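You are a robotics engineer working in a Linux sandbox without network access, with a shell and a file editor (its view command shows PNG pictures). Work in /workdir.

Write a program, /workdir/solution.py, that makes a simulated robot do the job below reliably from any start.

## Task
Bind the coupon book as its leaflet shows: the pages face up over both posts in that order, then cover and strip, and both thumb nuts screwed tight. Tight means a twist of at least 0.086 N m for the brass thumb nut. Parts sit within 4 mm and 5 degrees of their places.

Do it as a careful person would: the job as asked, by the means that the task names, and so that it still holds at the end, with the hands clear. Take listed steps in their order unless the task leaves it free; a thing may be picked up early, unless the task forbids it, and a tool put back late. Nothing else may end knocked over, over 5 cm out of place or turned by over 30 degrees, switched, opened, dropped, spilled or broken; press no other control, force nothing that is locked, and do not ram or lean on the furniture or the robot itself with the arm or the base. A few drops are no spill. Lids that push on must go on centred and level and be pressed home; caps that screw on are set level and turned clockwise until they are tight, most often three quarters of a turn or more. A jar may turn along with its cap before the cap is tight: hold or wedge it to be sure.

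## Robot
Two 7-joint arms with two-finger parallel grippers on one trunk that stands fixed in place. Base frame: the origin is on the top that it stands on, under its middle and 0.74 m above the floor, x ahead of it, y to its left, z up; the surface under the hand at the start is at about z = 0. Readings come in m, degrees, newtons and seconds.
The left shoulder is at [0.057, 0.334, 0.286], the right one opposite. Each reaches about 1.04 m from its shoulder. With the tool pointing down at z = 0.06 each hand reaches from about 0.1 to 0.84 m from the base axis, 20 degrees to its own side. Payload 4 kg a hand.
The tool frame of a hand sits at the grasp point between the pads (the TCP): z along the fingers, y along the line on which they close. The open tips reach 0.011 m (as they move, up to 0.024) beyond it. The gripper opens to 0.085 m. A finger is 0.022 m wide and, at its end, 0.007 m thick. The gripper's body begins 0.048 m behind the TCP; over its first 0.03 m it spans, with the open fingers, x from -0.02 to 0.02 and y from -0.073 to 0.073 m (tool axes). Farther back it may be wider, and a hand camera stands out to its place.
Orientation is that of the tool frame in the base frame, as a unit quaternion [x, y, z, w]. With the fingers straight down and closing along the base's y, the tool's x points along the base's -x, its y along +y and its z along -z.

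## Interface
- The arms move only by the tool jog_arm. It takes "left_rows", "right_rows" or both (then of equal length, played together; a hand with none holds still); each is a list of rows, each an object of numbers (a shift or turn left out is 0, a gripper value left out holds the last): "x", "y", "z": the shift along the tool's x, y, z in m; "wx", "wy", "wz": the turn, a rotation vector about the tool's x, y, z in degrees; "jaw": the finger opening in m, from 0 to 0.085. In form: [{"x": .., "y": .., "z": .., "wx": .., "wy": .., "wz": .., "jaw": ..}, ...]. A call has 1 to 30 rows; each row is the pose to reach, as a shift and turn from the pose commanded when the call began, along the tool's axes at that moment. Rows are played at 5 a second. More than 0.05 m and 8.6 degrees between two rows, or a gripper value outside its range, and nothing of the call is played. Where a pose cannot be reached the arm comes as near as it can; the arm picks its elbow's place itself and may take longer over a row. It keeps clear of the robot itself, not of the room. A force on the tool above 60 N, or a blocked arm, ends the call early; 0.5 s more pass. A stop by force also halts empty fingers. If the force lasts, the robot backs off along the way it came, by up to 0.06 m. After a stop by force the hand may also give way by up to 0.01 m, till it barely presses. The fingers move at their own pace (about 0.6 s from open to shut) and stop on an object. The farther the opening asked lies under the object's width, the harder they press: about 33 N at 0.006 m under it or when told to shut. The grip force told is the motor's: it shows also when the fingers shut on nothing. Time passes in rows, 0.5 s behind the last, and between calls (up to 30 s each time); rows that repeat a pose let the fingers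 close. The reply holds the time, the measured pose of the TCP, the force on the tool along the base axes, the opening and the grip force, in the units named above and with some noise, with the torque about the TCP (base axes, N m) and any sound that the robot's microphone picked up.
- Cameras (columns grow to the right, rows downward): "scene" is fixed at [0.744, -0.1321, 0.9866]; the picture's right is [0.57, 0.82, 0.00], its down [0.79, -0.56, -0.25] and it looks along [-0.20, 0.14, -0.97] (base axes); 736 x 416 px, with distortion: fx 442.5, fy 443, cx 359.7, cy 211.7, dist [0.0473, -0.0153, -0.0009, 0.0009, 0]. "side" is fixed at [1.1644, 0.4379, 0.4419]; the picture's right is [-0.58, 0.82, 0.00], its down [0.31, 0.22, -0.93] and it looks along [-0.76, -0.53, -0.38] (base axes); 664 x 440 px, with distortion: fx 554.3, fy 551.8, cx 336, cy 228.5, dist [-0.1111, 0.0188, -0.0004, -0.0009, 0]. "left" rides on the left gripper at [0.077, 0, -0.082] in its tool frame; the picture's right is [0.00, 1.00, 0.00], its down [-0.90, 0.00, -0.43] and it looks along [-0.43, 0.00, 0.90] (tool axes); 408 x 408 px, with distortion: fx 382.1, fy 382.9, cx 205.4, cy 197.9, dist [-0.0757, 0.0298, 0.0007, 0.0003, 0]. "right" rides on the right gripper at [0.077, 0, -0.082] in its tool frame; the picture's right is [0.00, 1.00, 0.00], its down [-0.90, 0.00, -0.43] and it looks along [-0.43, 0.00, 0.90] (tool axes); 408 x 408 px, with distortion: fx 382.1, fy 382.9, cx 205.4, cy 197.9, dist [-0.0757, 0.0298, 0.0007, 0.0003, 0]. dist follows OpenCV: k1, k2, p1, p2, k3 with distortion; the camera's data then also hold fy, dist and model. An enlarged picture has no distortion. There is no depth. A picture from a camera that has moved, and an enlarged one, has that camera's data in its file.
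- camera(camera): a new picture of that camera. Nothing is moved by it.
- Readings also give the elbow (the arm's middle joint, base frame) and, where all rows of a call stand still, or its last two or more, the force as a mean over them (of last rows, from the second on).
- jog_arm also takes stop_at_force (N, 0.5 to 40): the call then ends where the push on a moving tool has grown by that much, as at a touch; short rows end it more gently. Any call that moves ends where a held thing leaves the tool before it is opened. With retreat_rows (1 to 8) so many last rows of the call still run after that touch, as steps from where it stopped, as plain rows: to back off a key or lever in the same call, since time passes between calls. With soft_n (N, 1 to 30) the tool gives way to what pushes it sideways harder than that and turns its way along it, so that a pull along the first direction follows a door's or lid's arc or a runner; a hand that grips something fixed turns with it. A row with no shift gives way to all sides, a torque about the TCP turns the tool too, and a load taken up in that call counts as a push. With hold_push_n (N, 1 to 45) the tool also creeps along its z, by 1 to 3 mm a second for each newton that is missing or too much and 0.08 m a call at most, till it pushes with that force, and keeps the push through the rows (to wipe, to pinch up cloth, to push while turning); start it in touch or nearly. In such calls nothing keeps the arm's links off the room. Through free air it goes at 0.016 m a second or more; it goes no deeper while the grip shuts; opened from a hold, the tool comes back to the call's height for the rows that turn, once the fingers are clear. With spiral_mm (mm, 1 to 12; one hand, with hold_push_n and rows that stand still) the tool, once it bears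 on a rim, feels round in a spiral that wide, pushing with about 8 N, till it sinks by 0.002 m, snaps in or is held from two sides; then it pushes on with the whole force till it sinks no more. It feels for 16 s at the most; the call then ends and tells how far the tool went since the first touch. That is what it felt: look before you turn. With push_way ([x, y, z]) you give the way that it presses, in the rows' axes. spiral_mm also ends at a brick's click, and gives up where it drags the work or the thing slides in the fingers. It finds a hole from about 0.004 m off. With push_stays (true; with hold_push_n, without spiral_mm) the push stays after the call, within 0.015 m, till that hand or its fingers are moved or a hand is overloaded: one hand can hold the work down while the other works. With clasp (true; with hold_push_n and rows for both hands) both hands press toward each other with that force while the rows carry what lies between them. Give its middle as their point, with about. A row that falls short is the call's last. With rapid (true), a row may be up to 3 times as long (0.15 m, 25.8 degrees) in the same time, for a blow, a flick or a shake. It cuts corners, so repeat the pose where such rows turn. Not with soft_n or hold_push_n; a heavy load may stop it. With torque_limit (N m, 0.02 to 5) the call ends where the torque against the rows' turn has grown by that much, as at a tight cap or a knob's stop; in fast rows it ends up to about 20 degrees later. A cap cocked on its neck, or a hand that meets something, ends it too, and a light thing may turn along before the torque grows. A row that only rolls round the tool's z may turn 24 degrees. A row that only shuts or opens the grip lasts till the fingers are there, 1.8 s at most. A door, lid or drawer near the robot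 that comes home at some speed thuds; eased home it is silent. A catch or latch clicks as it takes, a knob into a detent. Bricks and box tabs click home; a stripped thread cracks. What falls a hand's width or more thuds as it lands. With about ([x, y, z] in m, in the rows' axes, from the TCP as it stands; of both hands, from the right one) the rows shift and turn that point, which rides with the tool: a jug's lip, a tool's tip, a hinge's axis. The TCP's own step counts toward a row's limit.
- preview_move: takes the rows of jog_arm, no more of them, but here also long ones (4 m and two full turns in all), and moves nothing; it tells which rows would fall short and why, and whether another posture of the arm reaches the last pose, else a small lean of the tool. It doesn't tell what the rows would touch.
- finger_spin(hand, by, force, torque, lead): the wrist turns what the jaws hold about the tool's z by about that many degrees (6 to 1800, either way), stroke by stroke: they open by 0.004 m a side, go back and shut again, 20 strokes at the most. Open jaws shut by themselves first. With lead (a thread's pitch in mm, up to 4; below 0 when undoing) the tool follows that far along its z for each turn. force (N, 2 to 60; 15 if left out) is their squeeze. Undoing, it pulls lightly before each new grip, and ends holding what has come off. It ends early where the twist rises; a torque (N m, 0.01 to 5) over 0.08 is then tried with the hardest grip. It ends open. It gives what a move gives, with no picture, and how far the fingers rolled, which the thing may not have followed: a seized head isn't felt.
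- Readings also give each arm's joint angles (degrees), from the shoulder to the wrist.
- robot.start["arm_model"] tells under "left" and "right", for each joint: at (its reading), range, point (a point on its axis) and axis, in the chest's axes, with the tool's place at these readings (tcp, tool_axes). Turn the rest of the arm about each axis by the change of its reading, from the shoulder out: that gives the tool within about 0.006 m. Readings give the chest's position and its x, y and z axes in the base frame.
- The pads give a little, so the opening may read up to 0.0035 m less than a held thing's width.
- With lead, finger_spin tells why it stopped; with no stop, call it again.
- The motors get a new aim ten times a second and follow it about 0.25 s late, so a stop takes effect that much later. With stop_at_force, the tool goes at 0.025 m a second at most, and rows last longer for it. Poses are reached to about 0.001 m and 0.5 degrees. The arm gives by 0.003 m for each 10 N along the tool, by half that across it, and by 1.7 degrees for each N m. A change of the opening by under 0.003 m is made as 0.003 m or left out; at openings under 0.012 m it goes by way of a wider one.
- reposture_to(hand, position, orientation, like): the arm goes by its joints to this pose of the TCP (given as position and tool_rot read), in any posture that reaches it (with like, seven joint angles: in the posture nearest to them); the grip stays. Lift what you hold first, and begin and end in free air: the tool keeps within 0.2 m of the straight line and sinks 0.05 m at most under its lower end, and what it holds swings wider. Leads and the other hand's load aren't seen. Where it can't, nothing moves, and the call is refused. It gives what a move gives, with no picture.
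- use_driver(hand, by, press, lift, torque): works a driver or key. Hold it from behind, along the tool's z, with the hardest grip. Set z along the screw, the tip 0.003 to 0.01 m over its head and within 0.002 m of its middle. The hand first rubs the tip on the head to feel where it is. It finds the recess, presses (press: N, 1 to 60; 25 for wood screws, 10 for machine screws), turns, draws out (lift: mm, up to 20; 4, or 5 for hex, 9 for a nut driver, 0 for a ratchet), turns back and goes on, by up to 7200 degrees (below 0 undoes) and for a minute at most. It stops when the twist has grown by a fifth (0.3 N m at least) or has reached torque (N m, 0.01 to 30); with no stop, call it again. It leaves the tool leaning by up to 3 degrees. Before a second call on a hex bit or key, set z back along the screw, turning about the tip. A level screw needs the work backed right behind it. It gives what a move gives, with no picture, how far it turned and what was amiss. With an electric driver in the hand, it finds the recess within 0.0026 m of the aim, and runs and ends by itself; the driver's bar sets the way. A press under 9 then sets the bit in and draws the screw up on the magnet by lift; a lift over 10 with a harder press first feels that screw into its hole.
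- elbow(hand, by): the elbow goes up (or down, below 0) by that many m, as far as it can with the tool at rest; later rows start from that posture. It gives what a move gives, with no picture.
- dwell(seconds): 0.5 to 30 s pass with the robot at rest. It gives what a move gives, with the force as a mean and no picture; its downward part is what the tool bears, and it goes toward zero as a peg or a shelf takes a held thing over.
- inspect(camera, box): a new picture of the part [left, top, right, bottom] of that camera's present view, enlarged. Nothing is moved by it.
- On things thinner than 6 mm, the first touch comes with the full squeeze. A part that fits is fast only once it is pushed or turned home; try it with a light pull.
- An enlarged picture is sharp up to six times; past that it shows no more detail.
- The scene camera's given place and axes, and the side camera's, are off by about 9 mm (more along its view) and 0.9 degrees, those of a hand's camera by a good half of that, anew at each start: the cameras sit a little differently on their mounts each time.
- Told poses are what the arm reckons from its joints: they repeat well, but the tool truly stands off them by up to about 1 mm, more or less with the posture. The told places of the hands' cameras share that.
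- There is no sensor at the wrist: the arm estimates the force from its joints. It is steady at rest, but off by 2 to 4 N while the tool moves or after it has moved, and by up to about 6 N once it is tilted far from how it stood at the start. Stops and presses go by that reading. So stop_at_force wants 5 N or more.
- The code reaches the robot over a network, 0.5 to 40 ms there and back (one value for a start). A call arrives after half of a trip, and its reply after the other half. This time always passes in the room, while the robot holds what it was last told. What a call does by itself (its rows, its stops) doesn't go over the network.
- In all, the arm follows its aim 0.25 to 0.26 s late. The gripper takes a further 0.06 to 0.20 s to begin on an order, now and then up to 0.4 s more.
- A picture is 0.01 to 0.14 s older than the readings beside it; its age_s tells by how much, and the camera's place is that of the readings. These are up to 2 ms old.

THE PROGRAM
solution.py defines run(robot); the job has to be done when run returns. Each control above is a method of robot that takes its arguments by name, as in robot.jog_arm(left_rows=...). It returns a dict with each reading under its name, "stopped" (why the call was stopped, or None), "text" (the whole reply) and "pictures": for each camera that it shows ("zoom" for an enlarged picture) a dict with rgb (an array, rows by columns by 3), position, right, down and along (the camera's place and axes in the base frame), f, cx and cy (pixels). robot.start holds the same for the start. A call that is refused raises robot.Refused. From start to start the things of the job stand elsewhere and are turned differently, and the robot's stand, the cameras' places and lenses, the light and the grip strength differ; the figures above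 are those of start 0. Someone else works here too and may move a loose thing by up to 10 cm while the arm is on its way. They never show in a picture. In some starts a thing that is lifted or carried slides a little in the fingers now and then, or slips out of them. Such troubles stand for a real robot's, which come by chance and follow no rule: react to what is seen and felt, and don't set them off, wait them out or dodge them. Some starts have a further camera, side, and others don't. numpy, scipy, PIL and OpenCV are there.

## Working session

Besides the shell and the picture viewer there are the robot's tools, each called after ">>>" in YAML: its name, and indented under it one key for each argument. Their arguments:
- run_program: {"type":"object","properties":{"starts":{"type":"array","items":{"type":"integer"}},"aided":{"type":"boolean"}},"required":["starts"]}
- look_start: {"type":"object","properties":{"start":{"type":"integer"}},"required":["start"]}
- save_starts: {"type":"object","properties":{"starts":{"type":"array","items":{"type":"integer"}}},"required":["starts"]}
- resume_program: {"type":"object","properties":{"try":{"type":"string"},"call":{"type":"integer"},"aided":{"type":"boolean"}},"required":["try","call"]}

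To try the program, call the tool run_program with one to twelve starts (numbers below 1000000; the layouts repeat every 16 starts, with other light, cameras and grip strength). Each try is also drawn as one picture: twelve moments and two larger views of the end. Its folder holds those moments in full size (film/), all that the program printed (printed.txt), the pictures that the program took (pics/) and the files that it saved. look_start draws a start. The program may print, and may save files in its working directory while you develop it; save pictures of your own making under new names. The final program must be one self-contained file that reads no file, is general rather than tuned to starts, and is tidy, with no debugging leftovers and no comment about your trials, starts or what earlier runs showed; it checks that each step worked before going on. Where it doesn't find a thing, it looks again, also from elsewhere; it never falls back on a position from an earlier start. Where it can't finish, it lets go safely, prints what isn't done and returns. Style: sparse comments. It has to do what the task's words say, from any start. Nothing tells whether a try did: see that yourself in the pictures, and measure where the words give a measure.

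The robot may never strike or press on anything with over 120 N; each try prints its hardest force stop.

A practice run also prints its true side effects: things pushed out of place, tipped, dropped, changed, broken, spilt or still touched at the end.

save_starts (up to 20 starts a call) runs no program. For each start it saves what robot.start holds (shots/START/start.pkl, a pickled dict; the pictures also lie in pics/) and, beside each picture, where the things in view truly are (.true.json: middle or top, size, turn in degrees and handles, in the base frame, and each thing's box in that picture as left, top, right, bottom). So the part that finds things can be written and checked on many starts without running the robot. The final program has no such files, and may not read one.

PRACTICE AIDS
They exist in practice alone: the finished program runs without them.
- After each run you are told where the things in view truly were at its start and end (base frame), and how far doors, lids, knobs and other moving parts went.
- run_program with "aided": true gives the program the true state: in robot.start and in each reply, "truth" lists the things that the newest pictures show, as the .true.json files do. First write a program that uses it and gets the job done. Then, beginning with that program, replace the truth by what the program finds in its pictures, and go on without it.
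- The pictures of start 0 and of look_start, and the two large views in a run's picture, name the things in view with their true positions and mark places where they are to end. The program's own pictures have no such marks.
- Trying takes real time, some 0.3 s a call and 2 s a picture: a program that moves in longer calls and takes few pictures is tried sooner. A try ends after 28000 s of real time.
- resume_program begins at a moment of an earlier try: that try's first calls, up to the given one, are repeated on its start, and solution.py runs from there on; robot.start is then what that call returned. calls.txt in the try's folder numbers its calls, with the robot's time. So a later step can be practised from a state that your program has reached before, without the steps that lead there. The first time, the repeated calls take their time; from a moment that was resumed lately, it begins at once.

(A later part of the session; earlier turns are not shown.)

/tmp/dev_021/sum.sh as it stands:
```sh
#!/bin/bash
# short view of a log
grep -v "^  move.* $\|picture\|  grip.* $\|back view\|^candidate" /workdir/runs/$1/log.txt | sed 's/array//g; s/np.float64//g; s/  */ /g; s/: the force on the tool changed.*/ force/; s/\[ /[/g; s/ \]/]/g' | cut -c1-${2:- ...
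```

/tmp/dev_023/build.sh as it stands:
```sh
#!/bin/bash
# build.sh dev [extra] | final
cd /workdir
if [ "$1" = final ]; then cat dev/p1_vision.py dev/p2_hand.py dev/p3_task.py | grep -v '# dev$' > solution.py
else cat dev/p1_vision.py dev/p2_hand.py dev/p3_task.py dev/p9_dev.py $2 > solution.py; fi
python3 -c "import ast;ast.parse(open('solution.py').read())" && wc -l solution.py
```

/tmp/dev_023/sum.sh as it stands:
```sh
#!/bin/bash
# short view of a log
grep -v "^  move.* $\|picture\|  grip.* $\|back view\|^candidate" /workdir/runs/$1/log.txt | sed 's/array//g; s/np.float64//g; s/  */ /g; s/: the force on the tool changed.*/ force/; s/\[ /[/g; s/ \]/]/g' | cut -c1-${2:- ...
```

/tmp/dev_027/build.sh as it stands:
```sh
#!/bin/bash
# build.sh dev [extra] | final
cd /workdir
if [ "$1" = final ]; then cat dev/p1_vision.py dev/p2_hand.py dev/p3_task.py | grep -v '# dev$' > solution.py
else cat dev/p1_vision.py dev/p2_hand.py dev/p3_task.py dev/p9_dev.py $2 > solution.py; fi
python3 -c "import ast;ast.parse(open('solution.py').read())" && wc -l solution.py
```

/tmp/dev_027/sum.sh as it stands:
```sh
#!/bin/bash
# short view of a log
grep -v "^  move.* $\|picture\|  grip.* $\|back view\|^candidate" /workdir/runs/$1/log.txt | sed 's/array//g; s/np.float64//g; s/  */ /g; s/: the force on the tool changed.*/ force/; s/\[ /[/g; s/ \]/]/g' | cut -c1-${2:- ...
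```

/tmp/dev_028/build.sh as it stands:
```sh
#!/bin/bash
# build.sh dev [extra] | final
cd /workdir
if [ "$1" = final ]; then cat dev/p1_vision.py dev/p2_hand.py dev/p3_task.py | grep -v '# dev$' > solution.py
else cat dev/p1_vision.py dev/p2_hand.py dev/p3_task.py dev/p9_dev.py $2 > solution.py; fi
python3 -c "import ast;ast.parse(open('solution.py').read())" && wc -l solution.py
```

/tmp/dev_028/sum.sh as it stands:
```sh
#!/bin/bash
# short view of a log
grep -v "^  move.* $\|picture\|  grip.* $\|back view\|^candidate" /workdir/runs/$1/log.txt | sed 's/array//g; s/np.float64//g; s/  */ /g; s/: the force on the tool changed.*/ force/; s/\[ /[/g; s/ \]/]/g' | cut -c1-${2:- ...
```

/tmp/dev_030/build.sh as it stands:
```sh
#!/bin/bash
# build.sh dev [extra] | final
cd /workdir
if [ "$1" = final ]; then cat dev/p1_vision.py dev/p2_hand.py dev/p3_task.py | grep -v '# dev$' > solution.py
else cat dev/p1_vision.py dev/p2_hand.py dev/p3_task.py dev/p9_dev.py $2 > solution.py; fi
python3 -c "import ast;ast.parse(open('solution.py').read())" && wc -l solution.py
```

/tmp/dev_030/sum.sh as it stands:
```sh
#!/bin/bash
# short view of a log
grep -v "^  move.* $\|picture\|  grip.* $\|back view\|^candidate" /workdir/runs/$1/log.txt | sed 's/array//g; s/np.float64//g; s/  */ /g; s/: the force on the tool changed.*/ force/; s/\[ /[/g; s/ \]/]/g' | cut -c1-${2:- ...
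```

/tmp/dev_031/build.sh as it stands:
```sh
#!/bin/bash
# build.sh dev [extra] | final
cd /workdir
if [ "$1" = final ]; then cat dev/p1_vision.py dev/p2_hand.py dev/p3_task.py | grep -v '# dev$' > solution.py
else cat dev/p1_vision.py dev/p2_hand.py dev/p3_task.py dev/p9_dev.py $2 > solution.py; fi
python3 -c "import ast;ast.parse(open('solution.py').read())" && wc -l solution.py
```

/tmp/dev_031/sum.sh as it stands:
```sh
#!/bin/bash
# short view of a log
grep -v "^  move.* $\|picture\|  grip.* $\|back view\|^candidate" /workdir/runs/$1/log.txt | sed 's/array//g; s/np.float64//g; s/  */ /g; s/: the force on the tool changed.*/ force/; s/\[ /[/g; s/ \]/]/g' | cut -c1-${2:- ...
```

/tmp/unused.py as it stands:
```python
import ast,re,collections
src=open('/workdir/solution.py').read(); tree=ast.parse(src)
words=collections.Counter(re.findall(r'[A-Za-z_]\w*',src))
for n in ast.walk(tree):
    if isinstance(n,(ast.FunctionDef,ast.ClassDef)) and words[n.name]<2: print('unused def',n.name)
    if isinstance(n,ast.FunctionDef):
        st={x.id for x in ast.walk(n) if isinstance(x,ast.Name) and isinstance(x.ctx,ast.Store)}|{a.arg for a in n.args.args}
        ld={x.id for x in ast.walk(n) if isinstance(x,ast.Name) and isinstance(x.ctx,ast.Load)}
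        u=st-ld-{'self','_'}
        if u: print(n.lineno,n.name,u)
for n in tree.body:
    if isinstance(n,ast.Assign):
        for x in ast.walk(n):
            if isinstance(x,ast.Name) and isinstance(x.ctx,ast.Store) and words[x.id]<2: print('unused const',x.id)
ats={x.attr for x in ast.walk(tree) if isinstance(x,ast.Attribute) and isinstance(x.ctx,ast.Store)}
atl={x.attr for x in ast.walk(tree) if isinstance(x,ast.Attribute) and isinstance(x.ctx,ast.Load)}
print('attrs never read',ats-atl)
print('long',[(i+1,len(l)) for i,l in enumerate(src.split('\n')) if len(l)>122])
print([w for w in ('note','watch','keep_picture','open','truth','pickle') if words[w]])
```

```bash
cd /workdir; sed -n 290,660p dev/p3_task.py
```

```text
        """The grasp's clearance. A sheet that seems to lie in the board is taken to lie on it."""
        sunk = 0 if part in SMALL else max(0, BOARD_TOP - apply(T, part.hull)[:, 2].min())
        return self.clearance(raised(grasp.pose, sunk + graze), (grasp.width, grasp.width + 11 * MM), T[:2, 3])

    def most_room(self, part, T):
        return max(self.room(part, T, grasp, 1.2 * MM) for grasp in grasps(part, T))

    def headroom(self, points):
        """How far these points of an arm are above the least height at which it passes the leaflet."""
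        x, y, z = apply(inverse(self.site), points).T
        return np.where((x < 0.4) & (abs(y) < 0.33), z - np.minimum(0.325, 2 * x - 0.15), 1).min()

    def awkward(self, hand, T):
        return hand.strain(T) + 8 * ramp(-self.headroom(hand.links(T)), -10 * MM, 20 * MM)

    # ---- finding

    def scene(self, point=None, size=None):
        for hand in self.hands:
            self.park(hand)
        lens = self.robot.start['pictures']['scene']
        box = [0, 0, *lens['rgb'].shape[1::-1]]
        if point is not None:
            box = zoom_box(lens, apply(inverse(View(lens).pose), point), size)
        picture = self.robot.inspect(camera='scene', box=box)['pictures']['zoom']
        keep_picture(None, picture)  # dev
        view = View(picture)
        view.told = shift(*-self.scene_error) @ view.told
        return view

    def workspace(self, points):
        """The board and the table round it as far as a hand reaches, without the leaflet and the floor."""
        x, y, _ = np.moveaxis(apply(inverse(self.site), points), -1, 0)
        reach = np.min([np.linalg.norm(points[..., :2] - hand.shoulder, axis=-1) for hand in self.hands], axis=0)
        return (x > -0.235) & (x < 0.15) & (abs(y) < 0.55) & (reach > 0.2) & (reach < 0.85)

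    def overviews(self):
        """Wide views of the table. Glare can blind the scene camera, so the hands look too."""
        yield self.scene()
        for y, hand in itertools.product((0.08, 0.3), self.hands):
            for either in self.hands:
                self.park(either)
            hand.move(upright((0.4, y * hand.side), hand.rest[2, 3], 180), jaw=0.085)
            view = hand.look()
            hand.move(hand.rest)
            yield view
        yield self.scene()

    def find_book(self):
        left, right = self.hands
        for view in self.overviews():
            for _, T in view.spot(BACK, (0.45, 0), 0.45, BOARD_TOP + BACK.thick / 2, count=3, cell=4 * MM):
                # The posts' end lies the same way as the pages' holes, or else toward the robot.
                pages = [view.spot(page, T[:2, 3], 0.35, BATTEN_TOP, cell=4 * MM) for page in PAGES[:3]]
                if T[:2, 0] @ (sum(found[0][1][:2, 0] for found in pages if found) - T[:2, 3]) < 0:
                    T = T @ turn('z', 180)
                note('back candidate', T[:3, 3] * 1000, heading(T), [len(p) for p in pages])  # dev
                self.site = self.book = T
                if self.calibrate(right) and (self.calibrate(left) or self.calibrate(left)):
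                    if view.tool is None:
                        self.scene_error = T[:2, 3] - self.book[:2, 3]
                    return
        raise Unfinished('the back with its posts was not found')

    def calibrate(self, hand):
        """Look at the back from several sides: this gives the camera's true place, and the posts'."""
        height = BOARD_TOP + BACK.thick / 2
        book, views, poses = self.book, [], []
        hand.mount[:] = 0
        for x, y, z, roll in ((0, 0, 0.14, 0), (0, 0, 0.11, 80), (0, 0, 0.11, -80), (-0.01, 0.04, 0.11, 0),
                              (0.008, 0, 0.07, 0), (0, 0, 0.12, 45), (0, 0, 0.12, -45)):
            goal = upright(apply(book, [x, y, 0]), z, heading(book))
            roll = np.clip(hand.roll(goal) + roll, -130, 170) - hand.roll(goal)
            self.travel(hand, goal @ turn('z', hand.side * roll), jaw=0.085)
            view = hand.look()
            T = see_back(view, book, 0.07 if views else 0.12)
            if T is not None:
                views.append(view)
                poses.append(T)
                book = level(T[:2, 3], T[2, 3], heading(T)) if len(views) == 1 else book
            if len(views) == 5 or roll and not views:
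                break
        if len(views) < 4:
            return False
        T = agreed_mount(views, poses, height)
        T, met = fit(Posts(), T, views, reaches=(1.5, 1, 0.7, 0.7, 0.5), slack=(5, 5, 0.05, 0.1, 0.1, 5), calibrate=True)
        note('mount', hand.name, hand.mount[:3] * 1000, np.degrees(hand.mount[3:]), T[:3, 3] * 1000, heading(T), met)  # dev
        self.site = self.book = hand.book = level(T[:2, 3], height, heading(T))
        return met > 0.45

    def follow_book(self, hand):
        """The board is loose: look whether the book still lies where it did."""
        self.travel(hand, self.gate(0.13), jaw=0.085)
        view = hand.look()
        if self.top is BACK:
            T = see_back(view, self.book, 0.12)
        else:
            T = self.fit_sheet(self.top, view, self.book[:2, 3], 0.12, self.stack - self.top.thick / 2)
        note('book', None if T is None else ((T - hand.book)[:2, 3] * 1000, heading(inverse(hand.book) @ T)))  # dev
        self.book_checked = T is not None
        if T is None:
            return
        self.book = level(T[:2, 3], self.book[2, 3], heading(T))
        for either in self.hands:
            if max(map(apart, apply(self.book, BACK.holes), apply(either.book, BACK.holes))) > 2 * MM:
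                either.book = self.book

    def candidates(self, part, fresh, tried=()):
        """Where the scene camera sees something like the part, likeliest first."""
        def likelihood(score, T):
            x, y, _ = apply(inverse(self.book), T[:3, 3])
            doubts = sum(apart(T[:2, 3], xy) < 0.025 for xy in tried) + 2 * (part is NUT and self.by_post(T, 0.022))
            return score * 0.45 ** (doubts + int(abs(x + 0.03) > 0.17 or abs(y) > 0.4 or BACK.box(x, y, 10 * MM)))

        small = part in SMALL
        spots = [apply(self.site, [-0.04, y, 0]) for y in ((0, -0.3, 0.3) if small else (0,))]
        if fresh or len(self.scene_views) != len(spots):
            self.scene_views = [self.scene(spot, 0.42 if small else 1.0) for spot in spots]
        found = []
        for view, spot in zip(self.scene_views, spots):
            found += view.spot(part, spot, 0.26 if small else 0.5, 0.016, self.workspace, count=4,
                               cell=None if small else 4 * MM)
        places = []
        for score, T in sorted(found, key=lambda pair: -likelihood(*pair)):
            if all(apart(T[:2, 3], other[:2, 3]) > 16 * MM for other in places):
                places.append(T)
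                note('candidate', part.name, round(score, 2), round(likelihood(score, T), 2), T[:3, 3] * 1000, heading(T))  # dev
        return places

    def guesses(self, part, near):
        """Places to look for the part, each with how far round it. Things get moved, so the scene is seen anew."""
        if near is not None:
            yield near, 0.08
        tried = []
        for attempt in range(6):
            places = self.candidates(part, attempt > 0 or near is not None or part in SMALL, tried)
            if part in SMALL:
                self.loose = [T[:2, 3] for T in self.candidates(NUT, False)[:2]]
            if places:
                tried.append(places[0][:2, 3])
                yield places[0], 0.05
        for y, x in itertools.product((0, 0.13, -0.13, 0.26, -0.26, 0.39, -0.39), (0.05, -0.05, -0.16)):
            if self.workspace(apply(self.site, [x, y, 0])):
                yield self.site @ shift(x, y), 0.09

    def find(self, part, near):
        """The hand that is over the part, and the part's pose as that hand sees it."""
        for guess, span in self.guesses(part, near):
            hand = self.nearest_hand(guess)
            T = self.measure_small(hand, part, guess, span) if part in SMALL else self.measure_sheet(hand, part, guess)
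            if T is not None:
                return hand, T
        raise Unfinished(f'the {part.name} was not found')

    def fit_sheet(self, part, view, centre, span, height=BATTEN_TOP):
        best, most = None, 0.5
        for _, guess in view.spot(part, centre, span, height, self.workspace):
            other_way = guess @ shift(2 * part.mark[:, 0].mean()) @ turn('z', 180)
            for start, dz in itertools.product((guess, other_way), (0, -9 * MM, 12 * MM)):
                T, _ = fit(part, view.slide(start, height + dz), [view], reaches=(8, 7, 6, 5, 4, 3), slack=[14] * 6)
                T, met = fit(part, T, [view], reaches=(4, 3, 2, 1.5, 1, 0.7), slack=[10] * 6)
                note('sheet', part.name, T[:3, 3] * 1000, heading(T), lean(T), met)  # dev
                if met > most:
                    best, most = T, met
                if most > 0.75:
                    break
        return best

    def measure_sheet(self, hand, part, guess):
        for _ in range(2):
            self.peer(hand, guess[:3, 3], 0.13, heading(guess))
            view = hand.look()
            T = self.fit_sheet(part, view, guess[:2, 3], 0.11)
            if T is None or apart(T[:2, 3], guess[:2, 3]) < 0.035:
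                return T
            guess = T
        return T

    def measure_small(self, hand, part, guess, span):
        self.peer(hand, guess[:3, 3] - 0.025 * self.site[:3, 0], 0.12, heading(self.site))
        wide = hand.look()
        seen = [(score, self.onto_book(wide, T))
                for score, T in wide.spot(part, guess[:2, 3], span, 0.014, self.workspace, count=4)]
        note('small', part.name, [(round(s, 2), T[:3, 3] * 1000) for s, T in seen])  # dev
        seen.sort(key=lambda pair: 3 * apart(pair[1][:2, 3], guess[:2, 3]) - pair[0])
        for score, rough in seen[:3 if self.by_post(guess, 0.06) else 2]:
            T, views = self.from_both_sides(hand, part, rough, 40)
            if T is None and score > 0.45:
                T, views = self.from_both_sides(hand, part, rough, 100)
            if T is not None and part is STRIP:
                return T
            if T is not None and not self.by_post(T, 8 * MM):
                return self.open_end_down(hand, T, views)
        return None

    def from_both_sides(self, hand, part, rough, angle):
        """The small part's pose, or None, and the two close views that gave it."""
        size, stray = (0.1, 0.02) if part is STRIP else (0.07, 0.013)
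        views, guesses = [], []
        for side in (-angle, angle):
            views.append(self.look_from(hand, rough[:3, 3], heading(self.site) + side, size))
            spotted = views[-1].spot(part, rough[:2, 3], stray, rough[2, 3])
            if not spotted:
                return None, views
            guesses.append(spotted[0][1])
        return fit_small(part, views, guesses) if apart(*(view.pose[:2, 3] for view in views)) > 0.03 else None, views

    def onto_book(self, view, T):
        """Where a small part that is seen at T lies, if the book is under it."""
        high = view.slide(T, self.stack + 5 * MM)
        return high if BACK.box(*apply(inverse(self.book), high[:3, 3])[:2]) else T

    def by_post(self, T, reach):
        return min(apart(T[:2, 3], post) for post in apply(self.book, BACK.holes)) < reach

    def look_from(self, hand, point, yaw, size):
        """A close picture of point, with the camera out toward yaw."""
        self.peer(hand, apply(level(point, 0, yaw), [-0.01, 0, 0]), max(CARRY, point[2] + 0.05), yaw)
        return hand.look(point, size)

    def open_end_down(self, hand, T, views):
        """Turn the nut's frame so that its bore lies on the -z side."""
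        if lean(T) < 45:
            shades = [bore_shade(view, T) for view in views]
            note('shade top', shades)  # dev
            return T @ FLIP if min(shades) < 0.6 else T
        ends = sorted((T, T @ FLIP), key=lambda end: hand.strain(upright(T[:2, 3], 0, heading(end, 2))))
        shades = []
        for end in ends:
            ahead = apply(end, [0, 0, 0.016])
            if ahead[2] < self.stack and BACK.box(*apply(inverse(self.book), ahead)[:2]):
                # The book hides this end: it is the open one unless the other is.
                shades.append(0.7)
                continue
            view = self.look_from(hand, ahead, heading(end, 2), 0.08)
            shades.append(bore_shade(view, fit(NUT, end, [view], reaches=(1.5, 1, 0.7), slack=(1, 1, 1, 3, 3, 3))[0]))
            note('shade end', shades)  # dev
            if shades[-1] < 0.5:
                break
        return ends[int(np.argmin(shades))] @ FLIP

    # ---- picking up

    def pick(self, hand, part, T, attempt):
        """Take the part and lift it. Gives the grasp and the part's pose in the tool's frame, which may be None."""
        options = []
        for grasp in grasps(part, T, apart(T[:2, 3], hand.shoulder) > EASY_REACH):
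            crowding = np.interp(-self.room(part, T, grasp) / MM, (-4, -1, 0, 4, 20), (0, 1.5, 3.2, 8, 12))
            options.append((hand.strain(grasp.pose) + grasp.cost + crowding, crowding, grasp))
        least = min(crowding for _, crowding, _ in options)
        margin, choice = (5, attempt // 2) if part in SMALL else (2.5, attempt % 3)
        options.sort(key=lambda option: option[0])
        options = [grasp for _, crowding, grasp in options if crowding < least + margin]
        grasp = options[2 * choice % len(options)]
        G, opening = grasp.pose, grasp.width + 11 * MM
        note('grasp', part.name, G[:3, 3] * 1000, heading(G), lean(G @ FLIP), 'room', self.room(part, T, grasp) * 1000, 'roll', hand.roll(G), 'of', len(options), grasp[1:])  # dev
        back_off = (22 if part in SMALL else 16) * MM
        if not self.travel(hand, G @ shift(z=-back_off), jaw=opening):
            return grasp, None
        seen, met = fit(part, T, [hand.look_at(part, T)], reaches=(2, 1.5, 1, 0.7), slack=(1.5, 1.5, 1.5, 2, 2, 2))
        note('still there', (seen - T)[:3, 3] * 1000, met)  # dev
        if met < 0.35 and attempt % 3 < 2:
            return grasp, None
        if met > 0.6:
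            G, T = (shift(*(seen - T)[:2, 3]) @ pose for pose in (G, T))
        hand.anchor()
        # The open fingers are shorter: go as deep as they will be when shut, to feel the ground.
        growth = tip_reach(grasp.width) - tip_reach(opening)
        if hand.feel(G @ shift(z=3 * MM - back_off), G @ shift(z=growth)):
            hand.move(G)
        else:
            short = -apply(inverse(G), hand.pose[:3, 3])[2] + growth
            note('touched early', short * 1000)  # dev
            if short > 4 * MM:
                hand.move(G @ shift(z=-back_off - 10 * MM))
                return grasp, None
            hand.move(G @ shift(z=-short))
        if not hand.clasp(grasp.width):
            hand.let_go()
            return grasp, None
        held = inverse(hand.pose) @ T
        held[1, 3] = 0
        self.carried = hand, part, held
        hand.move(raised(hand.aim, 15 * MM), step=8 * MM)
        return grasp, held if hand.holds() else None

    def held_pose(self, hand, part, held, views):
        """How the part lies in the fingers now: its pose in the tool's frame, or None."""
        if not hand.holds():
            return None
        slack = (3, 1, 1.5, 3, 3, 3) if part in SMALL else (6, 2, 6, 3, 8, 3)
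        best, most = None, 0.4
        for tip, x, z in itertools.product((0, -12, 12), (0, -4, 4, -9, 9), (0, 3, -3)):
            start = shift(x * MM, 0, z * MM) @ shift(*held[:3, 3]) @ turn('y', tip) @ shift(*-held[:3, 3]) @ held
            T, met = fit(part, hand.pose @ start, views, reaches=(3, 2, 1.5, 1, 0.7, 0.5), slack=slack)
            worth = met - 0.02 * np.hypot(x, z) - 0.005 * abs(tip)
            if worth > most:
                best, most = T, worth
            if met > 0.72 and best is T:
                break
        if best is None:
            return None
        best = inverse(hand.pose) @ best
        if part is NUT:
            # The fingers hide its sides, so its distance can't be seen.
            sight = best[:3, 3] - apply(inverse(hand.pose), views[0].pose[:3, 3])
            best[:3, 3] += sight * (held[2, 3] - best[2, 3]) / sight[2]
        note('held', part.name, best[:3, 3] * 1000, np.degrees(untwist(best @ FLIP)[3:]), most, (x, z, tip), 'was', held[:3, 3] * 1000)  # dev
        return best

    def resting_places(self, hand, part, held, tip):
        """Tool poses that set the held part on the board with the hand tipped so far, best first."""
        spots = [(x, y) for x in (-0.13, -0.11, -0.15) for y in (0, 0.03, -0.03)] if part in SMALL else []
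        spots += [(x, hand.side * y) for x in (-0.08, 0.0) for y in (-0.31, 0.31)]
        options = []
        if part in self.homes:
            unrolled = held @ turn('x', np.degrees(np.arctan(held[1, 2] / held[1, 1])))
            G = self.homes[part] @ inverse(unrolled)
            options.append((self.awkward(hand, G), G))
        for x, y in spots:
            spot = apply(self.site, [x, y, 0])
            room = min([apart(spot, xy) for xy in self.loose if apart(xy, hand.pose[:2, 3]) > 20 * MM] + [0.06])
            for yaw in heading(self.site) + np.arange(0, 360, 15 if tip else 30 if part in SMALL else 360):
                G = upright(spot, 0, yaw) @ turn('y', tip)
                G = shift(*(spot - apply(G, held[:3, 3]))[:2]) @ G
                lowest = min(fingertips(G, hand.width)[:, 2].min() - 2 * MM, apply(G @ held, part.hull)[:, 2].min())
                G = raised(G, BOARD_TOP - lowest)
                room_hand = self.clearance(G, (hand.width, hand.width + 11 * MM), hand.pose[:2, 3])
                # Tipped outward the wrist would straighten, and tipped inward reach its end.
                wrist = abs(tip) / 60 * abs(abs(wrap(yaw - hand.bearing(G))) - 105) / 30
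                crowding = 8 * ramp(-room_hand, -7 * MM, 0) + 4 * ramp(-room, -0.06, -0.03)
                again = 0 if tip else min(hand.strain(grasp.pose) + grasp.cost for grasp in grasps(part, G @ held))
                options.append((self.awkward(hand, G) + wrist + crowding + again + abs(y), G))
        options.sort(key=lambda option: option[0])
        note('places', np.array([cost for cost, _ in options[:8]]))  # dev
        return [G for _, G in options]

    def lay_down(self, hand, part, held, tip=0.0):
        """Put the held part back, or on a free spot of the board. Gives where it lies."""
        rise = 0.06 + 0.04 * abs(tip) / 60
        for G in self.resting_places(hand, part, held, tip)[:16]:
            over, above = upright(G[:2, 3], CARRY, heading(G, 1) + 90), raised(G, rise)
            note('lay', G[:3, 3] * 1000, heading(over), hand.roll(G), self.headroom(hand.links(G)) * 1000)  # dev
            if not hand.holds():
                break
            if not self.travel(hand, over) or not hand.reaches(above, G):
                continue
            clear = hand.move(above, step=25 * MM)
            if tip:
                elbow = np.array(hand.reply[hand.name + '_elbow']) - [0, 0, 0.55 * rise]
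                clear &= self.headroom(hand.links(G, elbow)) > -5 * MM
                note('headroom', self.headroom(hand.links(G, elbow)) * 1000, elbow * 1000)  # dev
            if clear and hand.move(raised(G, 35 * MM), raised(G, 12 * MM), step=25 * MM):
                hand.wait()
                hand.feel(raised(G, -6 * MM), force=7, step=2 * MM)
                hand.move(raised(hand.aim, 0.4 * MM))
                hand.grip(hand.width + 8 * MM)
                hand.move(hand.aim @ shift(z=-25 * MM), above, over, step=25 * MM)
                return level(apply(G, held[:3, 3]), 0, heading(self.site))
            hand.move(above, over)
        if not hand.holds():
            return level(hand.pose[:2, 3], 0, heading(self.site))
        if tip:
            return self.lay_down(hand, part, held)
        raise Unfinished(f'no place was found to put the {part.name} down')

    def ways_out(self, hand, part, T):
        """Pushes along a sheet's length that leave the fingers room beside it: (length, direction, tool at the start)."""
        for sign, side in itertools.product((-1, 1), (-90, 90, 0, 180)):
            along = sign * turn('z', heading(T))[:3, 0]
            spot = apply(T, [-sign * (part.length / 2 + 20 * MM), 0, 0])
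```

```bash
cd /workdir; for s in 2002 2004 2007 2010; do echo == $s; dev/sum.sh 037_start$s 150 | head -70; done 2>&1 | cut -c1-170 | head -200
```

```text
== 2002
back candidate [434. 96. 10.5] 180.0 [1, 1, 1]
mount right [-2.63 -1.39 1.21] [-0.13 0.26 -0.11] [439.11 99.73 10.5] -179.981 0.832
mount left [2.16 3.01 9.12] [-0.17 -0.17 0.22] [439.79 99.65 10.5] 179.806 0.802
sheet purple page [384.8 224.42 19.09] 177.789 0.13 0.883
grasp purple page [344.8 225.98 32.67] 177.789 0.13 room 5.048 roll -18.362 of 25 (0.056, 0.3, None)
still there [0.08 0.19 -0.1] 0.946
INJECT channel drop purple page [-20.11 -60.94 50.]
sheet purple page [460.71 159.89 11.07] 179.51 2.83 0.893
sheet purple page [460.28 159.96 11.3] 179.606 3.055 0.868
seated purple page [-20.36 -60.57 -2.78 -20.22 -60.62 -0.76] 3.055
book (([0.33, 0.06]), (0.03149137932381335))
sheet purple page [460.61 160.03 10.68] 179.478 2.946 0.874
sheet purple page [460.44 159.72 11.1] 179.634 2.94 0.864
grasp purple page [407.76 161.14 31.91] 178.739 17.065 room -0.788 roll -25.86 of 14 (0.056, 2.0, None)
still there [-0.66 -0.35 0.39] 0.904
 move left [406.3 160.66 29.27] miss [-0.18 -0.48 1.26] [-0.06 -0.43 0.23] F [-0.3, 0.0, 2.3] jaw 0.067 0.4 q [-11. 57. -52. 102. -143. -58. -55.] 171
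touched early 1.261
held purple page [-56.2 0.24 4.27] [0.13 -18.06 -0.6] 0.894 (0, 0, 0) was [-56.48 0. 5.98]
around back [0.33 0.12 0.37] 0.015 0.828 (0, 0)
held purple page [-56.7 0.34 4.72] [0.14 -18.36 -0.71] 0.778 (0, 0, 0) was [-56.2 0.24 4.27]
sunk 31.054 holes [0.46 0.04]
sheet purple page [439.97 99.34 12.8] 179.387 0.281 0.835
seated purple page [-0.64 -0.21 -0.51 -0.37 -0.21 -0.42] 0.281
sheet blue page [551.07 -120.32 19.24] -176.994 0.249 0.926
grasp blue page [505.07 -122.72 32.71] -176.994 0.249 room 7.994 roll -22.239 of 32 (0.056, 0.0, None)
still there [-0.63 0.13 0.31] 0.921
INJECT channel drop blue page [-26.7 68.86 50.]
sheet blue page [466.07 32.83 15.86] -176.946 8.993 0.862
sheet blue page [466.04 32.93 15.99] -176.931 9.09 0.873
seated blue page [-25.96 70.26 -1.16 -28.04 69.73 4.82] 9.09
sheet purple page [439.2 99.28 12.66] 179.55 0.678 0.862
book (([0.08, -0.45]), (-0.4686971624252241))
sheet blue page [466.68 32.8 15.58] -177.205 8.855 0.862
sheet blue page [466.79 33.02 15.76] -177.153 9.031 0.864
nudge blue page [-28.11 66.04 5.26] 3.297 []
grasp blue page [414.39 33.7 37.31] -179.901 19.958 room -2.712 roll -43.025 of 33 (0.056, 2.0, None)
still there [-0.66 -0.59 -0.37] 0.893
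held blue page [-56.18 0.38 3.78] [0.46 -18.79 -0.7] 0.887 (0, 0, 0) was [-56.07 0. 4.78]
around back [0.57 0.08 0.43] 0.019 0.914 (0, 0)
held blue page [-56.27 0.09 3.67] [0.74 -19.09 -0.79] 0.812 (0, 0, 0) was [-56.18 0.38 3.78]
sunk 30.425 holes [0.02 -0.62]
sheet blue page [439.81 99.22 14.89] 179.319 0.251 0.881
seated blue page [-1.07 -0.15 -0.36 -0.75 -0.15 -0.25] 0.251
sheet teal page [551.77 319.7 19.19] -178.184 0.164 0.894
grasp teal page [505.77 318.27 32.77] -178.184 0.164 room 7.985 roll -3.823 of 32 (0.056, 0.0, None)
still there [-0.09 -0.19 -0.32] 0.925
INJECT channel drop teal page [-86.08 -172.09 50.]
sheet blue page [439.77 99.42 14.7] 179.248 1.205 0.843
book (([0.87, -0.17]), (-0.5581816927826755))
sheet teal page [525.77 271.09 21.] -177.287 0.07 0.896
grasp teal page [479.81 268.9 34.61] -177.287 0.07 room 11.417 roll -11.466 of 29 (0.056, 0.0, None)
still there [-0.26 -0.15 0.1] 0.832
held teal page [-43.07 -1.64 3.06] [0.97 -9.05 1.72] 0.71 (-4, -3, -12) was [-47.06 0. 14.39]
held teal page [-42.79 -1.76 2.79] [0.6 -9.16 1.74] 0.868 (0, 0, 0) was [-43.07 -1.64 3.06]
around back [-0.46 0.38 0.42] 0.019 0.878 (0, 0)
 move left [397.54 99.85 39.11] miss [-1.05 -0.39 9.03] [0.17 0.21 -0.01] F [-2.6, 1.1, -0.2] jaw 0.056 19.6 q [1. 51. -49. 104. -140. -53. -70.] 379.
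held teal page [-43.16 -1.49 3.06] [1.44 -8.55 1.9] 0.821 (0, 0, 0) was [-42.79 -1.76 2.79]
sunk 7.045 holes [0.71 0.67]
sheet teal page [439.23 100.13 17.2] 179.76 0.41 0.89
seated teal page [0.13 -0.82 0.29 0.16 -0.82 0.02] 0.41
== 2004
back candidate [454. -44. 10.5] -132.0 [1, 1, 1]
mount right [-3.5 -5.83 -5.21] [-0.02 -0.24 -0.46] [452.53 -42.17 10.5] -134.981 0.788
mount left [2.03 -9.23 5.27] [0.35 -0.33 0.01] [452.58 -42.36 10.5] -135.071 0.793
sheet purple page [325.35 6.98 19.37] -137.121 0.443 0.86
grasp purple page [295.98 -20.15 33.07] -137.121 0.443 room 5.835 roll -98.869 of 26 (0.056, 0.3, None)
still there [-0.23 -0.26 -0.08] 0.891
INJECT channel drop purple page [-7.96 -65.85 50.]
sheet purple page [411.22 11.02 9.07] -136.084 0.647 0.83
seated purple page [-8.77 -68.06 -4.48 -8.1 -68.06 -4.64] 0.647
book (([-0.11, -0.26]), (-0.06849861149354664))
sheet purple page [410.72 10.51 9.19] -136.042 0.505 0.864
sheet purple page [411.04 10.14 9.47] -135.817 0.342 0.888
grasp purple page [380.38 -19.49 30.21] -135.731 15.117 room -0.547 roll -0.021 of 7 (0.056, 2.25, None)
still there [0.19 -0.11 0.64] 0.906
held purple page [-35.77 -0.55 31.81] [-0.06 15.07 0.53] 0.859 (0, 0, 0) was [-35.68 0. 32.34]
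around back [0.81 0.53 -0.06] 0.034 0.837 (0, 0)
held purple page [-36. -0.51 31.58] [0.01 14.92 0.59] 0.814 (0, 0, 0) was [-35.77 -0.55 31.81]
sunk 30.833 holes [-0.27 0.04]
sheet purple page [452.08 -42.92 13.03] -134.726 0.242 0.849
seated purple page [0.12 -0.2 -0.2 -0.05 -0.2 -0.08] 0.242
sheet blue page [687.05 -118.33 19.85] -131.962 0.266 0.872
grasp blue page [656.35 -152.56 33.6] -131.962 0.266 room 7.971 roll 31.195 of 32 (0.056, 0.0, None)
still there [-0.06 0.1 -0.21] 0.938
INJECT channel drop blue page [-11.45 68.14 50.]
sheet blue page [505.47 -83.66 8.39] -129.23 0.382 0.53
sheet blue page [505.96 -85.29 9.89] -136.063 0.131 0.872
seated blue page [-8.44 66.47 -5.25 -7.72 66.46 -5.2] 0.131
sheet purple page [451.97 -42.92 12.9] -134.73 0.386 0.731
sheet purple page [451.98 -42.92 12.89] -134.73 0.379 0.728
sheet purple page [451.98 -42.92 12.9] -134.73 0.353 0.731
sheet purple page [426.8 -68.05 14.43] 44.515 5.936 0.638
sheet purple page [426.8 -68.05 14.41] 44.516 5.921 0.638
sheet purple page [426.8 -68.05 14.44] 44.513 5.942 0.638
book (([-0.46, 0.3]), (0.25146976718639613))
sheet blue page [505.64 -85.31 10.13] -136.079 0.182 0.856
sheet blue page [505.38 -85.22 10.14] -136.044 0.25 0.853
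nudge blue page [-7.54 67.71 -0.36] -1.314 [(140, -1, -90), (140, -1, 90), (140, -1, 0)]
 move right [540.88 -51.3 33.9] miss [0.19 110.31 -0.59] [-0.04 -0.11 0.14] F [-1.2, 0.5, 0.9] jaw 0.0 22.3 q [7. 45. -30. 105. -146. -39. -102.] 250.
sheet purple page [451.86 -43.06 13.06] -134.718 0.305 0.775
book (([-0.58, 0.16]), (0.26340749770650207))
sheet blue page [517.37 -73.33 10.18] -136.066 0.103 0.846
nudge blue page [-24.59 67.86 -0.32] -1.348 [(120, -1, -90), (120, -1, 90), (120, -1, 0)]
 move right [452.56 -135.78 31.65] miss [-0.08 0.84 1.65] [-0.11 0.04 0.06] F [-0.6, -0.5, 1.1] jaw 0.0 18.3 q [6. 44. -30. 107. -145. -38. -103.] 281
sheet purple page [452.09 -43.06 12.94] -134.683 0.45 0.75
book (([-0.35, 0.16]), (0.2986315999060298))
sheet blue page [559.93 -34.33 10.18] -136.91 1.295 0.704
sheet blue page [559.93 -34.33 10.16] -136.909 1.282 0.707
sheet blue page [559.92 -34.35 10.24] -136.913 1.183 0.705
sheet blue page [535.56 -59.23 19.24] 45.009 11.987 0.61
sheet blue page [535.52 -59.23 19.04] 44.974 11.805 0.612
sheet blue page [535.62 -59.24 19.38] 45.059 12.143 0.609
sheet blue page [560.25 -34.23 10.33] -136.748 0.372 0.716
sheet blue page [560.25 -34.23 10.33] -136.748 0.367 0.716
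sheet blue page [560.25 -34.23 10.33] -136.747 0.376 0.716
sheet blue page [533.93 -60.45 17.97] 44.428 7.623 0.52
sheet blue page [534.46 -58.54 10.27] 43.607 2.965 0.612
sheet blue page [533.92 -60.47 18.07] 44.449 7.668 0.521
nudge blue page [-82.34 70.69 -0.17] -2.065 [(60, -1, -90), (60, -1, 90), (60, -1, 0)]
 move right [494.7 -95.9 31.65] miss [-0.28 -0.27 1.65] [-0.01 0.26 0.08] F [-0.6, -0.1, 2.2] jaw 0.0 17.8 q [10. 49. -30. 96. -147. -44. -102.] 321.3
sheet purple page [452.07 -42.94 12.93] -134.719 0.523 0.737
sheet purple page [452.07 -42.94 12.93] -134.72 0.522 0.737
sheet purple page [452.07 -42.94 12.93] -134.718 0.539 0.737
sheet purple page [426.93 -68.08 14.29] 44.511 6.015 0.62
sheet purple page [426.93 -68.09 14.32] 44.524 6.035 0.62
sheet purple page [426.93 -68.08 14.31] 44.514 6.044 0.62
book (([-0.37, 0.28]), (0.263506196981915))
sheet blue page [587.47 -10.57 9.5] -137.994 0.519 0.663
sheet blue page [587.47 -10.57 9.49] -138.001 0.559 0.663
sheet blue page [587.34 -11.38 17.91] -139.296 11.831 0.565
sheet blue page [561.24 -34.59 11.01] 42.74 4.488 0.572
== 2007
back candidate [478. -36. 10.5] -138.0 [1, 1, 1]
mount right [-2.32 0.8 -4.79] [0.28 -0.47 -0.29] [452.18 -42.91 10.5] -134.938 0.762
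mount left [1.64 2.17 -5.15] [-0.71 -0.14 -0.46] [452.69 -43.07 10.5] -134.978 0.778
sheet purple page [325.43 6.56 19.12] -137.005 0.797 0.864
grasp purple page [296.02 -20.61 32.66] -137.005 0.797 room 5.646 roll -99.011 of 25 (0.056, 0.3, None)
still there [-0.25 -0.33 -0.05] 0.876
INJECT channel drop purple page [-29.32 -67.89 50.]
sheet purple page [424.82 24.27 15.36] -132.655 9.195 0.858
sheet purple page [424.62 24.16 15.49] -132.62 9.012 0.871
seated purple page [-26.95 -64.66 4.24 -28.62 -65.16 -1.66] 9.012
book (([0.27, 0.22]), (-0.023754666307543006))
sheet purple page [423.88 24.02 15.86] -132.561 9.47 0.848
sheet purple page [424.07 24.15 15.95] -132.506 9.099 0.835
grasp purple page [420.72 20.49 32.54] -132.506 16.007 room 1.04 roll 3.23 of 4 ((0.05561799847499962), 2.5, 0)
still there [0.24 0.06 0.09] 0.897
places [0.14 0.62 0.75 0.79 3.76]
lay [321.99 3.64 35.34] -136.876 -8.75 51.018
 preview every row is in reach
 move right [321.99 3.64 29.34] miss [-2.52 0.22 8.5] [0.01 -0.14 0.06] F [-0.9, 0.4, 0.9] jaw 0.055 18.7 q [23. 59. -51. 91. -140. -69. -42.] 187.1 s
sheet purple page [325.54 6.22 19.7] -136.821 0.171 0.892
grasp purple page [296.34 -21.13 33.36] -136.821 0.171 room 6.065 roll -9.406 of 26 (0.056, 0.3, None)
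still there [-0.14 0.05 -0.29] 0.87
 move right [432.73 -62.49 73.4] miss [-49.09 -88.01 11.98] [0.02 -0.17 -1.31] F [-0.6, 0.5, -0.4] jaw 0.051 0.0 q [12. 44. -54. 111. -133. -50. -47.]
book (([0.44, -0.36]), (-0.015456088950214816))
sheet purple page [331.57 5.03 19.66] -136.619 0.057 0.869
grasp purple page [298.13 -26.56 33.31] -136.619 0.057 room 2.372 roll -8.511 of 26 (0.056, 0.0, None)
still there [-0.31 -0.18 -0.12] 0.905
held purple page [-46.24 -0.33 14.47] [-0.63 0.06 0.] 0.826 (0, 0, 0) was [-45.98 0. 14.09]
around back [-0.64 0.4 -0.06] 0.026 0.681 (3, 3)
held purple page [-45.9 -0.2 14.29] [-0.68 0.11 -0.] 0.789 (0, 0, 0) was [-46.24 -0.33 14.47]
sunk 25.723 holes [-0.5 0.49]
sheet purple page [452.75 -42.33 13.41] -135.197 0.15 0.802
seated purple page [-0.27 -0.83 0.3 -0.1 -0.83 0.39] 0.15
sheet blue page [687.17 -119.09 19.49] -131.924 0.114 0.885
grasp blue page [656.44 -153.29 33.23] -131.924 0.114 room 7.993 roll 31.3 of 32 (0.056, 0.0, None)
still there [-0.32 -0.25 0.11] 0.858
INJECT channel drop blue page [9.52 67.8 50.]
sheet blue page [493.01 -96.72 16.23] -133.032 9.833 0.798
seated blue page [10.52 68.65 -1.1 9.17 68.07 5.37] 9.833
sheet purple page [452.7 -42.35 12.83] -135.211 0.371 0.83
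book (([-0.32, 0.51]), (-0.27354456138939753))
sheet blue page [493.18 -96.73 16.25] -132.942 10.049 0.838
sheet blue page [493.4 -96.66 16.11] -132.958 9.457 0.854
nudge blue page [9.38 67.22 5.61] 2.253 [(30, 1, -90), (30, 1, 90), (30, 1, 0), (60, -1, -90), (60, -1, 90), (60, -1, 0)]
sheet purple page [452.94 -42.39 13.29] -135.214 0.214 0.803
book (([-0.07, 0.46]), (-0.2765578130467807))
sheet blue page [471.87 -117.7 16.46] -132.211 9.553 0.831
grasp blue page [434.18 -154.1 38.02] -135.117 20.224 room -0.622 roll 22.443 of 2 (0.056, 2.0, None)
still there [0.02 0.67 -0.74] 0.891
held blue page [-56.35 -0.32 4.18] [0.25 -18.42 0.12] 0.859 (0, 0, 0) was [-56.34 0. 4.47]
around back [-0.07 -0.27 0.28] 0.035 0.939 (0, 0)
held blue page [-56.09 -0.22 3.31] [0.38 -19. 0.22] 0.691 (9, -3, 12) was [-56.35 -0.32 4.18]
sunk 30.187 holes [-0.08 0.54]
sheet blue page [452.53 -42.31 15.45] -135.185 0.106 0.852
seated blue page [-0.05 -0.64 0.46 0.11 -0.64 0.39] 0.106
sheet teal page [376.29 191.83 19.12] -133.028 0.217 0.883
grasp teal page [344.85 158.2 32.68] -133.028 0.217 room 7.981 roll -78.385 of 32 (0.056, 0.0, None)
still there [-0.18 -0.31 -0.15] 0.87
INJECT channel drop teal page [-86.1 -162.39 50.]
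sheet blue page [453.43 -42.59 14.85] -135.307 0.6 0.826
book (([0.74, 0.48]), (-0.3295503222486269))
sheet teal page [398.72 133.78 18.65] -137.135 17.123 0.81
nudge teal page [-85.14 -163.86 8.15] -1.828 []
grasp teal page [363.38 109.34 38.71] -132.629 22.471 room -1.91 roll -79.182 of 13 (0.056, 2.25, None)
still there [0.02 -0.29 -0.1] 0.872
 move left [364.45 108.96 36.16] miss [0.04 0.8 2.38] [0.24 -0.08 -0.11] F [1.3, -0.8, 1.8] jaw 0.067 0.2 q [77. 39. 39. 138. -131. 11. -142.] 440.6 s
touched early 2.373
```

```bash
cd /workdir; cp -r dev /tmp/dev_037; dev/build.sh final; python3 /tmp/unused.py; grep -n -E "note\(|keep_picture|# dev|INJECT|open\(" solution.py; awk '{ if (length($0) > 125) print FILENAME": "FNR": "length($0) }' solution.py; python3 -m pyflakes solution.py 2>/dev/null; cp solution.py /tmp/final_038.py; sed -n 1,120p solution.py
```

```text
1582 solution.py
203 edges {'eye', 'pixel'}
268 edges {'pixel'}
attrs never read set()
long []
['open']
"""Bind the coupon book: pages, cover and strip over the two posts, then both thumb nuts."""
import itertools
from collections import namedtuple

import cv2
import numpy as np
from scipy.optimize import least_squares
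from scipy.spatial.transform import Rotation

MM = 0.001
BOARD_TOP, JIG_TOP, BATTEN_TOP = 9 * MM, 13 * MM, 18 * MM
WIDTH, HOLE_Y, HOLE_X = 56 * MM, 19 * MM, 60 * MM
POST_HEIGHT, POST_RADIUS, POST_THREAD, POST_TAPER, POST_FLAT = 36 * MM, 2.5 * MM, 7.5 * MM, 1.2 * MM, 1.5 * MM
NUT_RADIUS, NUT_HEIGHT, NUT_BODY = 7.5 * MM, 12 * MM, 11.4 * MM


# ---------------------------------------------------------------- poses

def shift(x=0.0, y=0.0, z=0.0):
    T = np.eye(4)
    T[:3, 3] = x, y, z
    return T


def turn(axis, degrees):
    T = np.eye(4)
    T[:3, :3] = Rotation.from_euler(axis, degrees, degrees=True).as_matrix()
    return T


def twist(v):
    T = shift(*v[:3])
    T[:3, :3] = cv2.Rodrigues(np.asarray(v[3:], float))[0]
    return T


def untwist(T):
    return np.r_[T[:3, 3], Rotation.from_matrix(T[:3, :3]).as_rotvec()]


def inverse(T):
    return np.linalg.inv(T)


def apply(T, points):
    return np.asarray(points, float) @ T[:3, :3].T + T[:3, 3]


def level(xy, z, yaw):
    return shift(xy[0], xy[1], z) @ turn('z', yaw)


def heading(T, axis=0):
    return np.degrees(np.arctan2(T[1, axis], T[0, axis]))


def lean(T):
    return np.degrees(np.arccos(np.clip(T[2, 2], -1, 1)))


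def wrap(degrees):
    return (degrees + 180) % 360 - 180


def apart(a, b):
    return float(np.hypot(a[0] - b[0], a[1] - b[1]))


def ramp(x, low, high):
    return np.clip((x - low) / (high - low), 0, 1)


# ---------------------------------------------------------------- parts

def circle(x, y, radius, count):
    t = np.arange(count) * 2 * np.pi / count
    return np.c_[x + radius * np.cos(t), y + radius * np.sin(t)]


def rectangle(length, width, spacing, corner=3.5 * MM):
    """Points along the straight sides, with their outward normals."""
    points, normals = [], []
    for normal, half, side in (((1, 0), length, width), ((0, 1), width, length)):
        along = np.linspace(corner - side / 2, side / 2 - corner, int(side / spacing))
        for n in np.array(normal) * [[1], [-1]]:
            points.append(n * half / 2 + along[:, None] * n[::-1])
            normals.append(np.tile(n, (len(along), 1)))
    return np.vstack(points), np.vstack(normals).astype(float)


def at_height(points, z):
    return np.c_[points, np.full(len(points), z)]


def heart(count=40):
    t = (np.arange(count) + 0.5) * 2 * np.pi / count
    up = 13 * np.cos(t) - 5 * np.cos(2 * t) - 2 * np.cos(3 * t) - np.cos(4 * t)
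    return np.c_[11.6 + 1.05 * up, 16.8 * np.sin(t) ** 3] * MM


def outline(hull, eye, count):
    """Points and tangents of a convex body's outline, running the same way round from any side."""
    sight = eye - hull.mean(0)
    across = np.linalg.svd(sight[None])[2][1:]
    across[1] = np.cross(across[0], sight) / np.linalg.norm(sight)
    rays = hull - eye
    flat = rays @ across.T / -(rays @ sight)[:, None]
    loop = hull[cv2.convexHull(flat.astype(np.float32), returnPoints=False)[:, 0]]
    loop = np.vstack([loop, loop[:1]])
    run = np.r_[0, np.cumsum(np.linalg.norm(np.diff(loop, axis=0) @ across.T, axis=1))]
    at = np.linspace(0, run[-1], count, endpoint=False)
    points = np.column_stack([np.interp(at, run, loop[:, k]) for k in range(3)])
    return points, np.roll(points, -1, 0) - np.roll(points, 1, 0)


def tone(hsv, hue, spread, saturation):
    near = np.exp(-(wrap(hsv[..., 0] - hue) / spread) ** 4)
    return near * ramp(hsv[..., 1], 0.55 * saturation, saturation) * ramp(hsv[..., 2], 0.03, 0.1)
```

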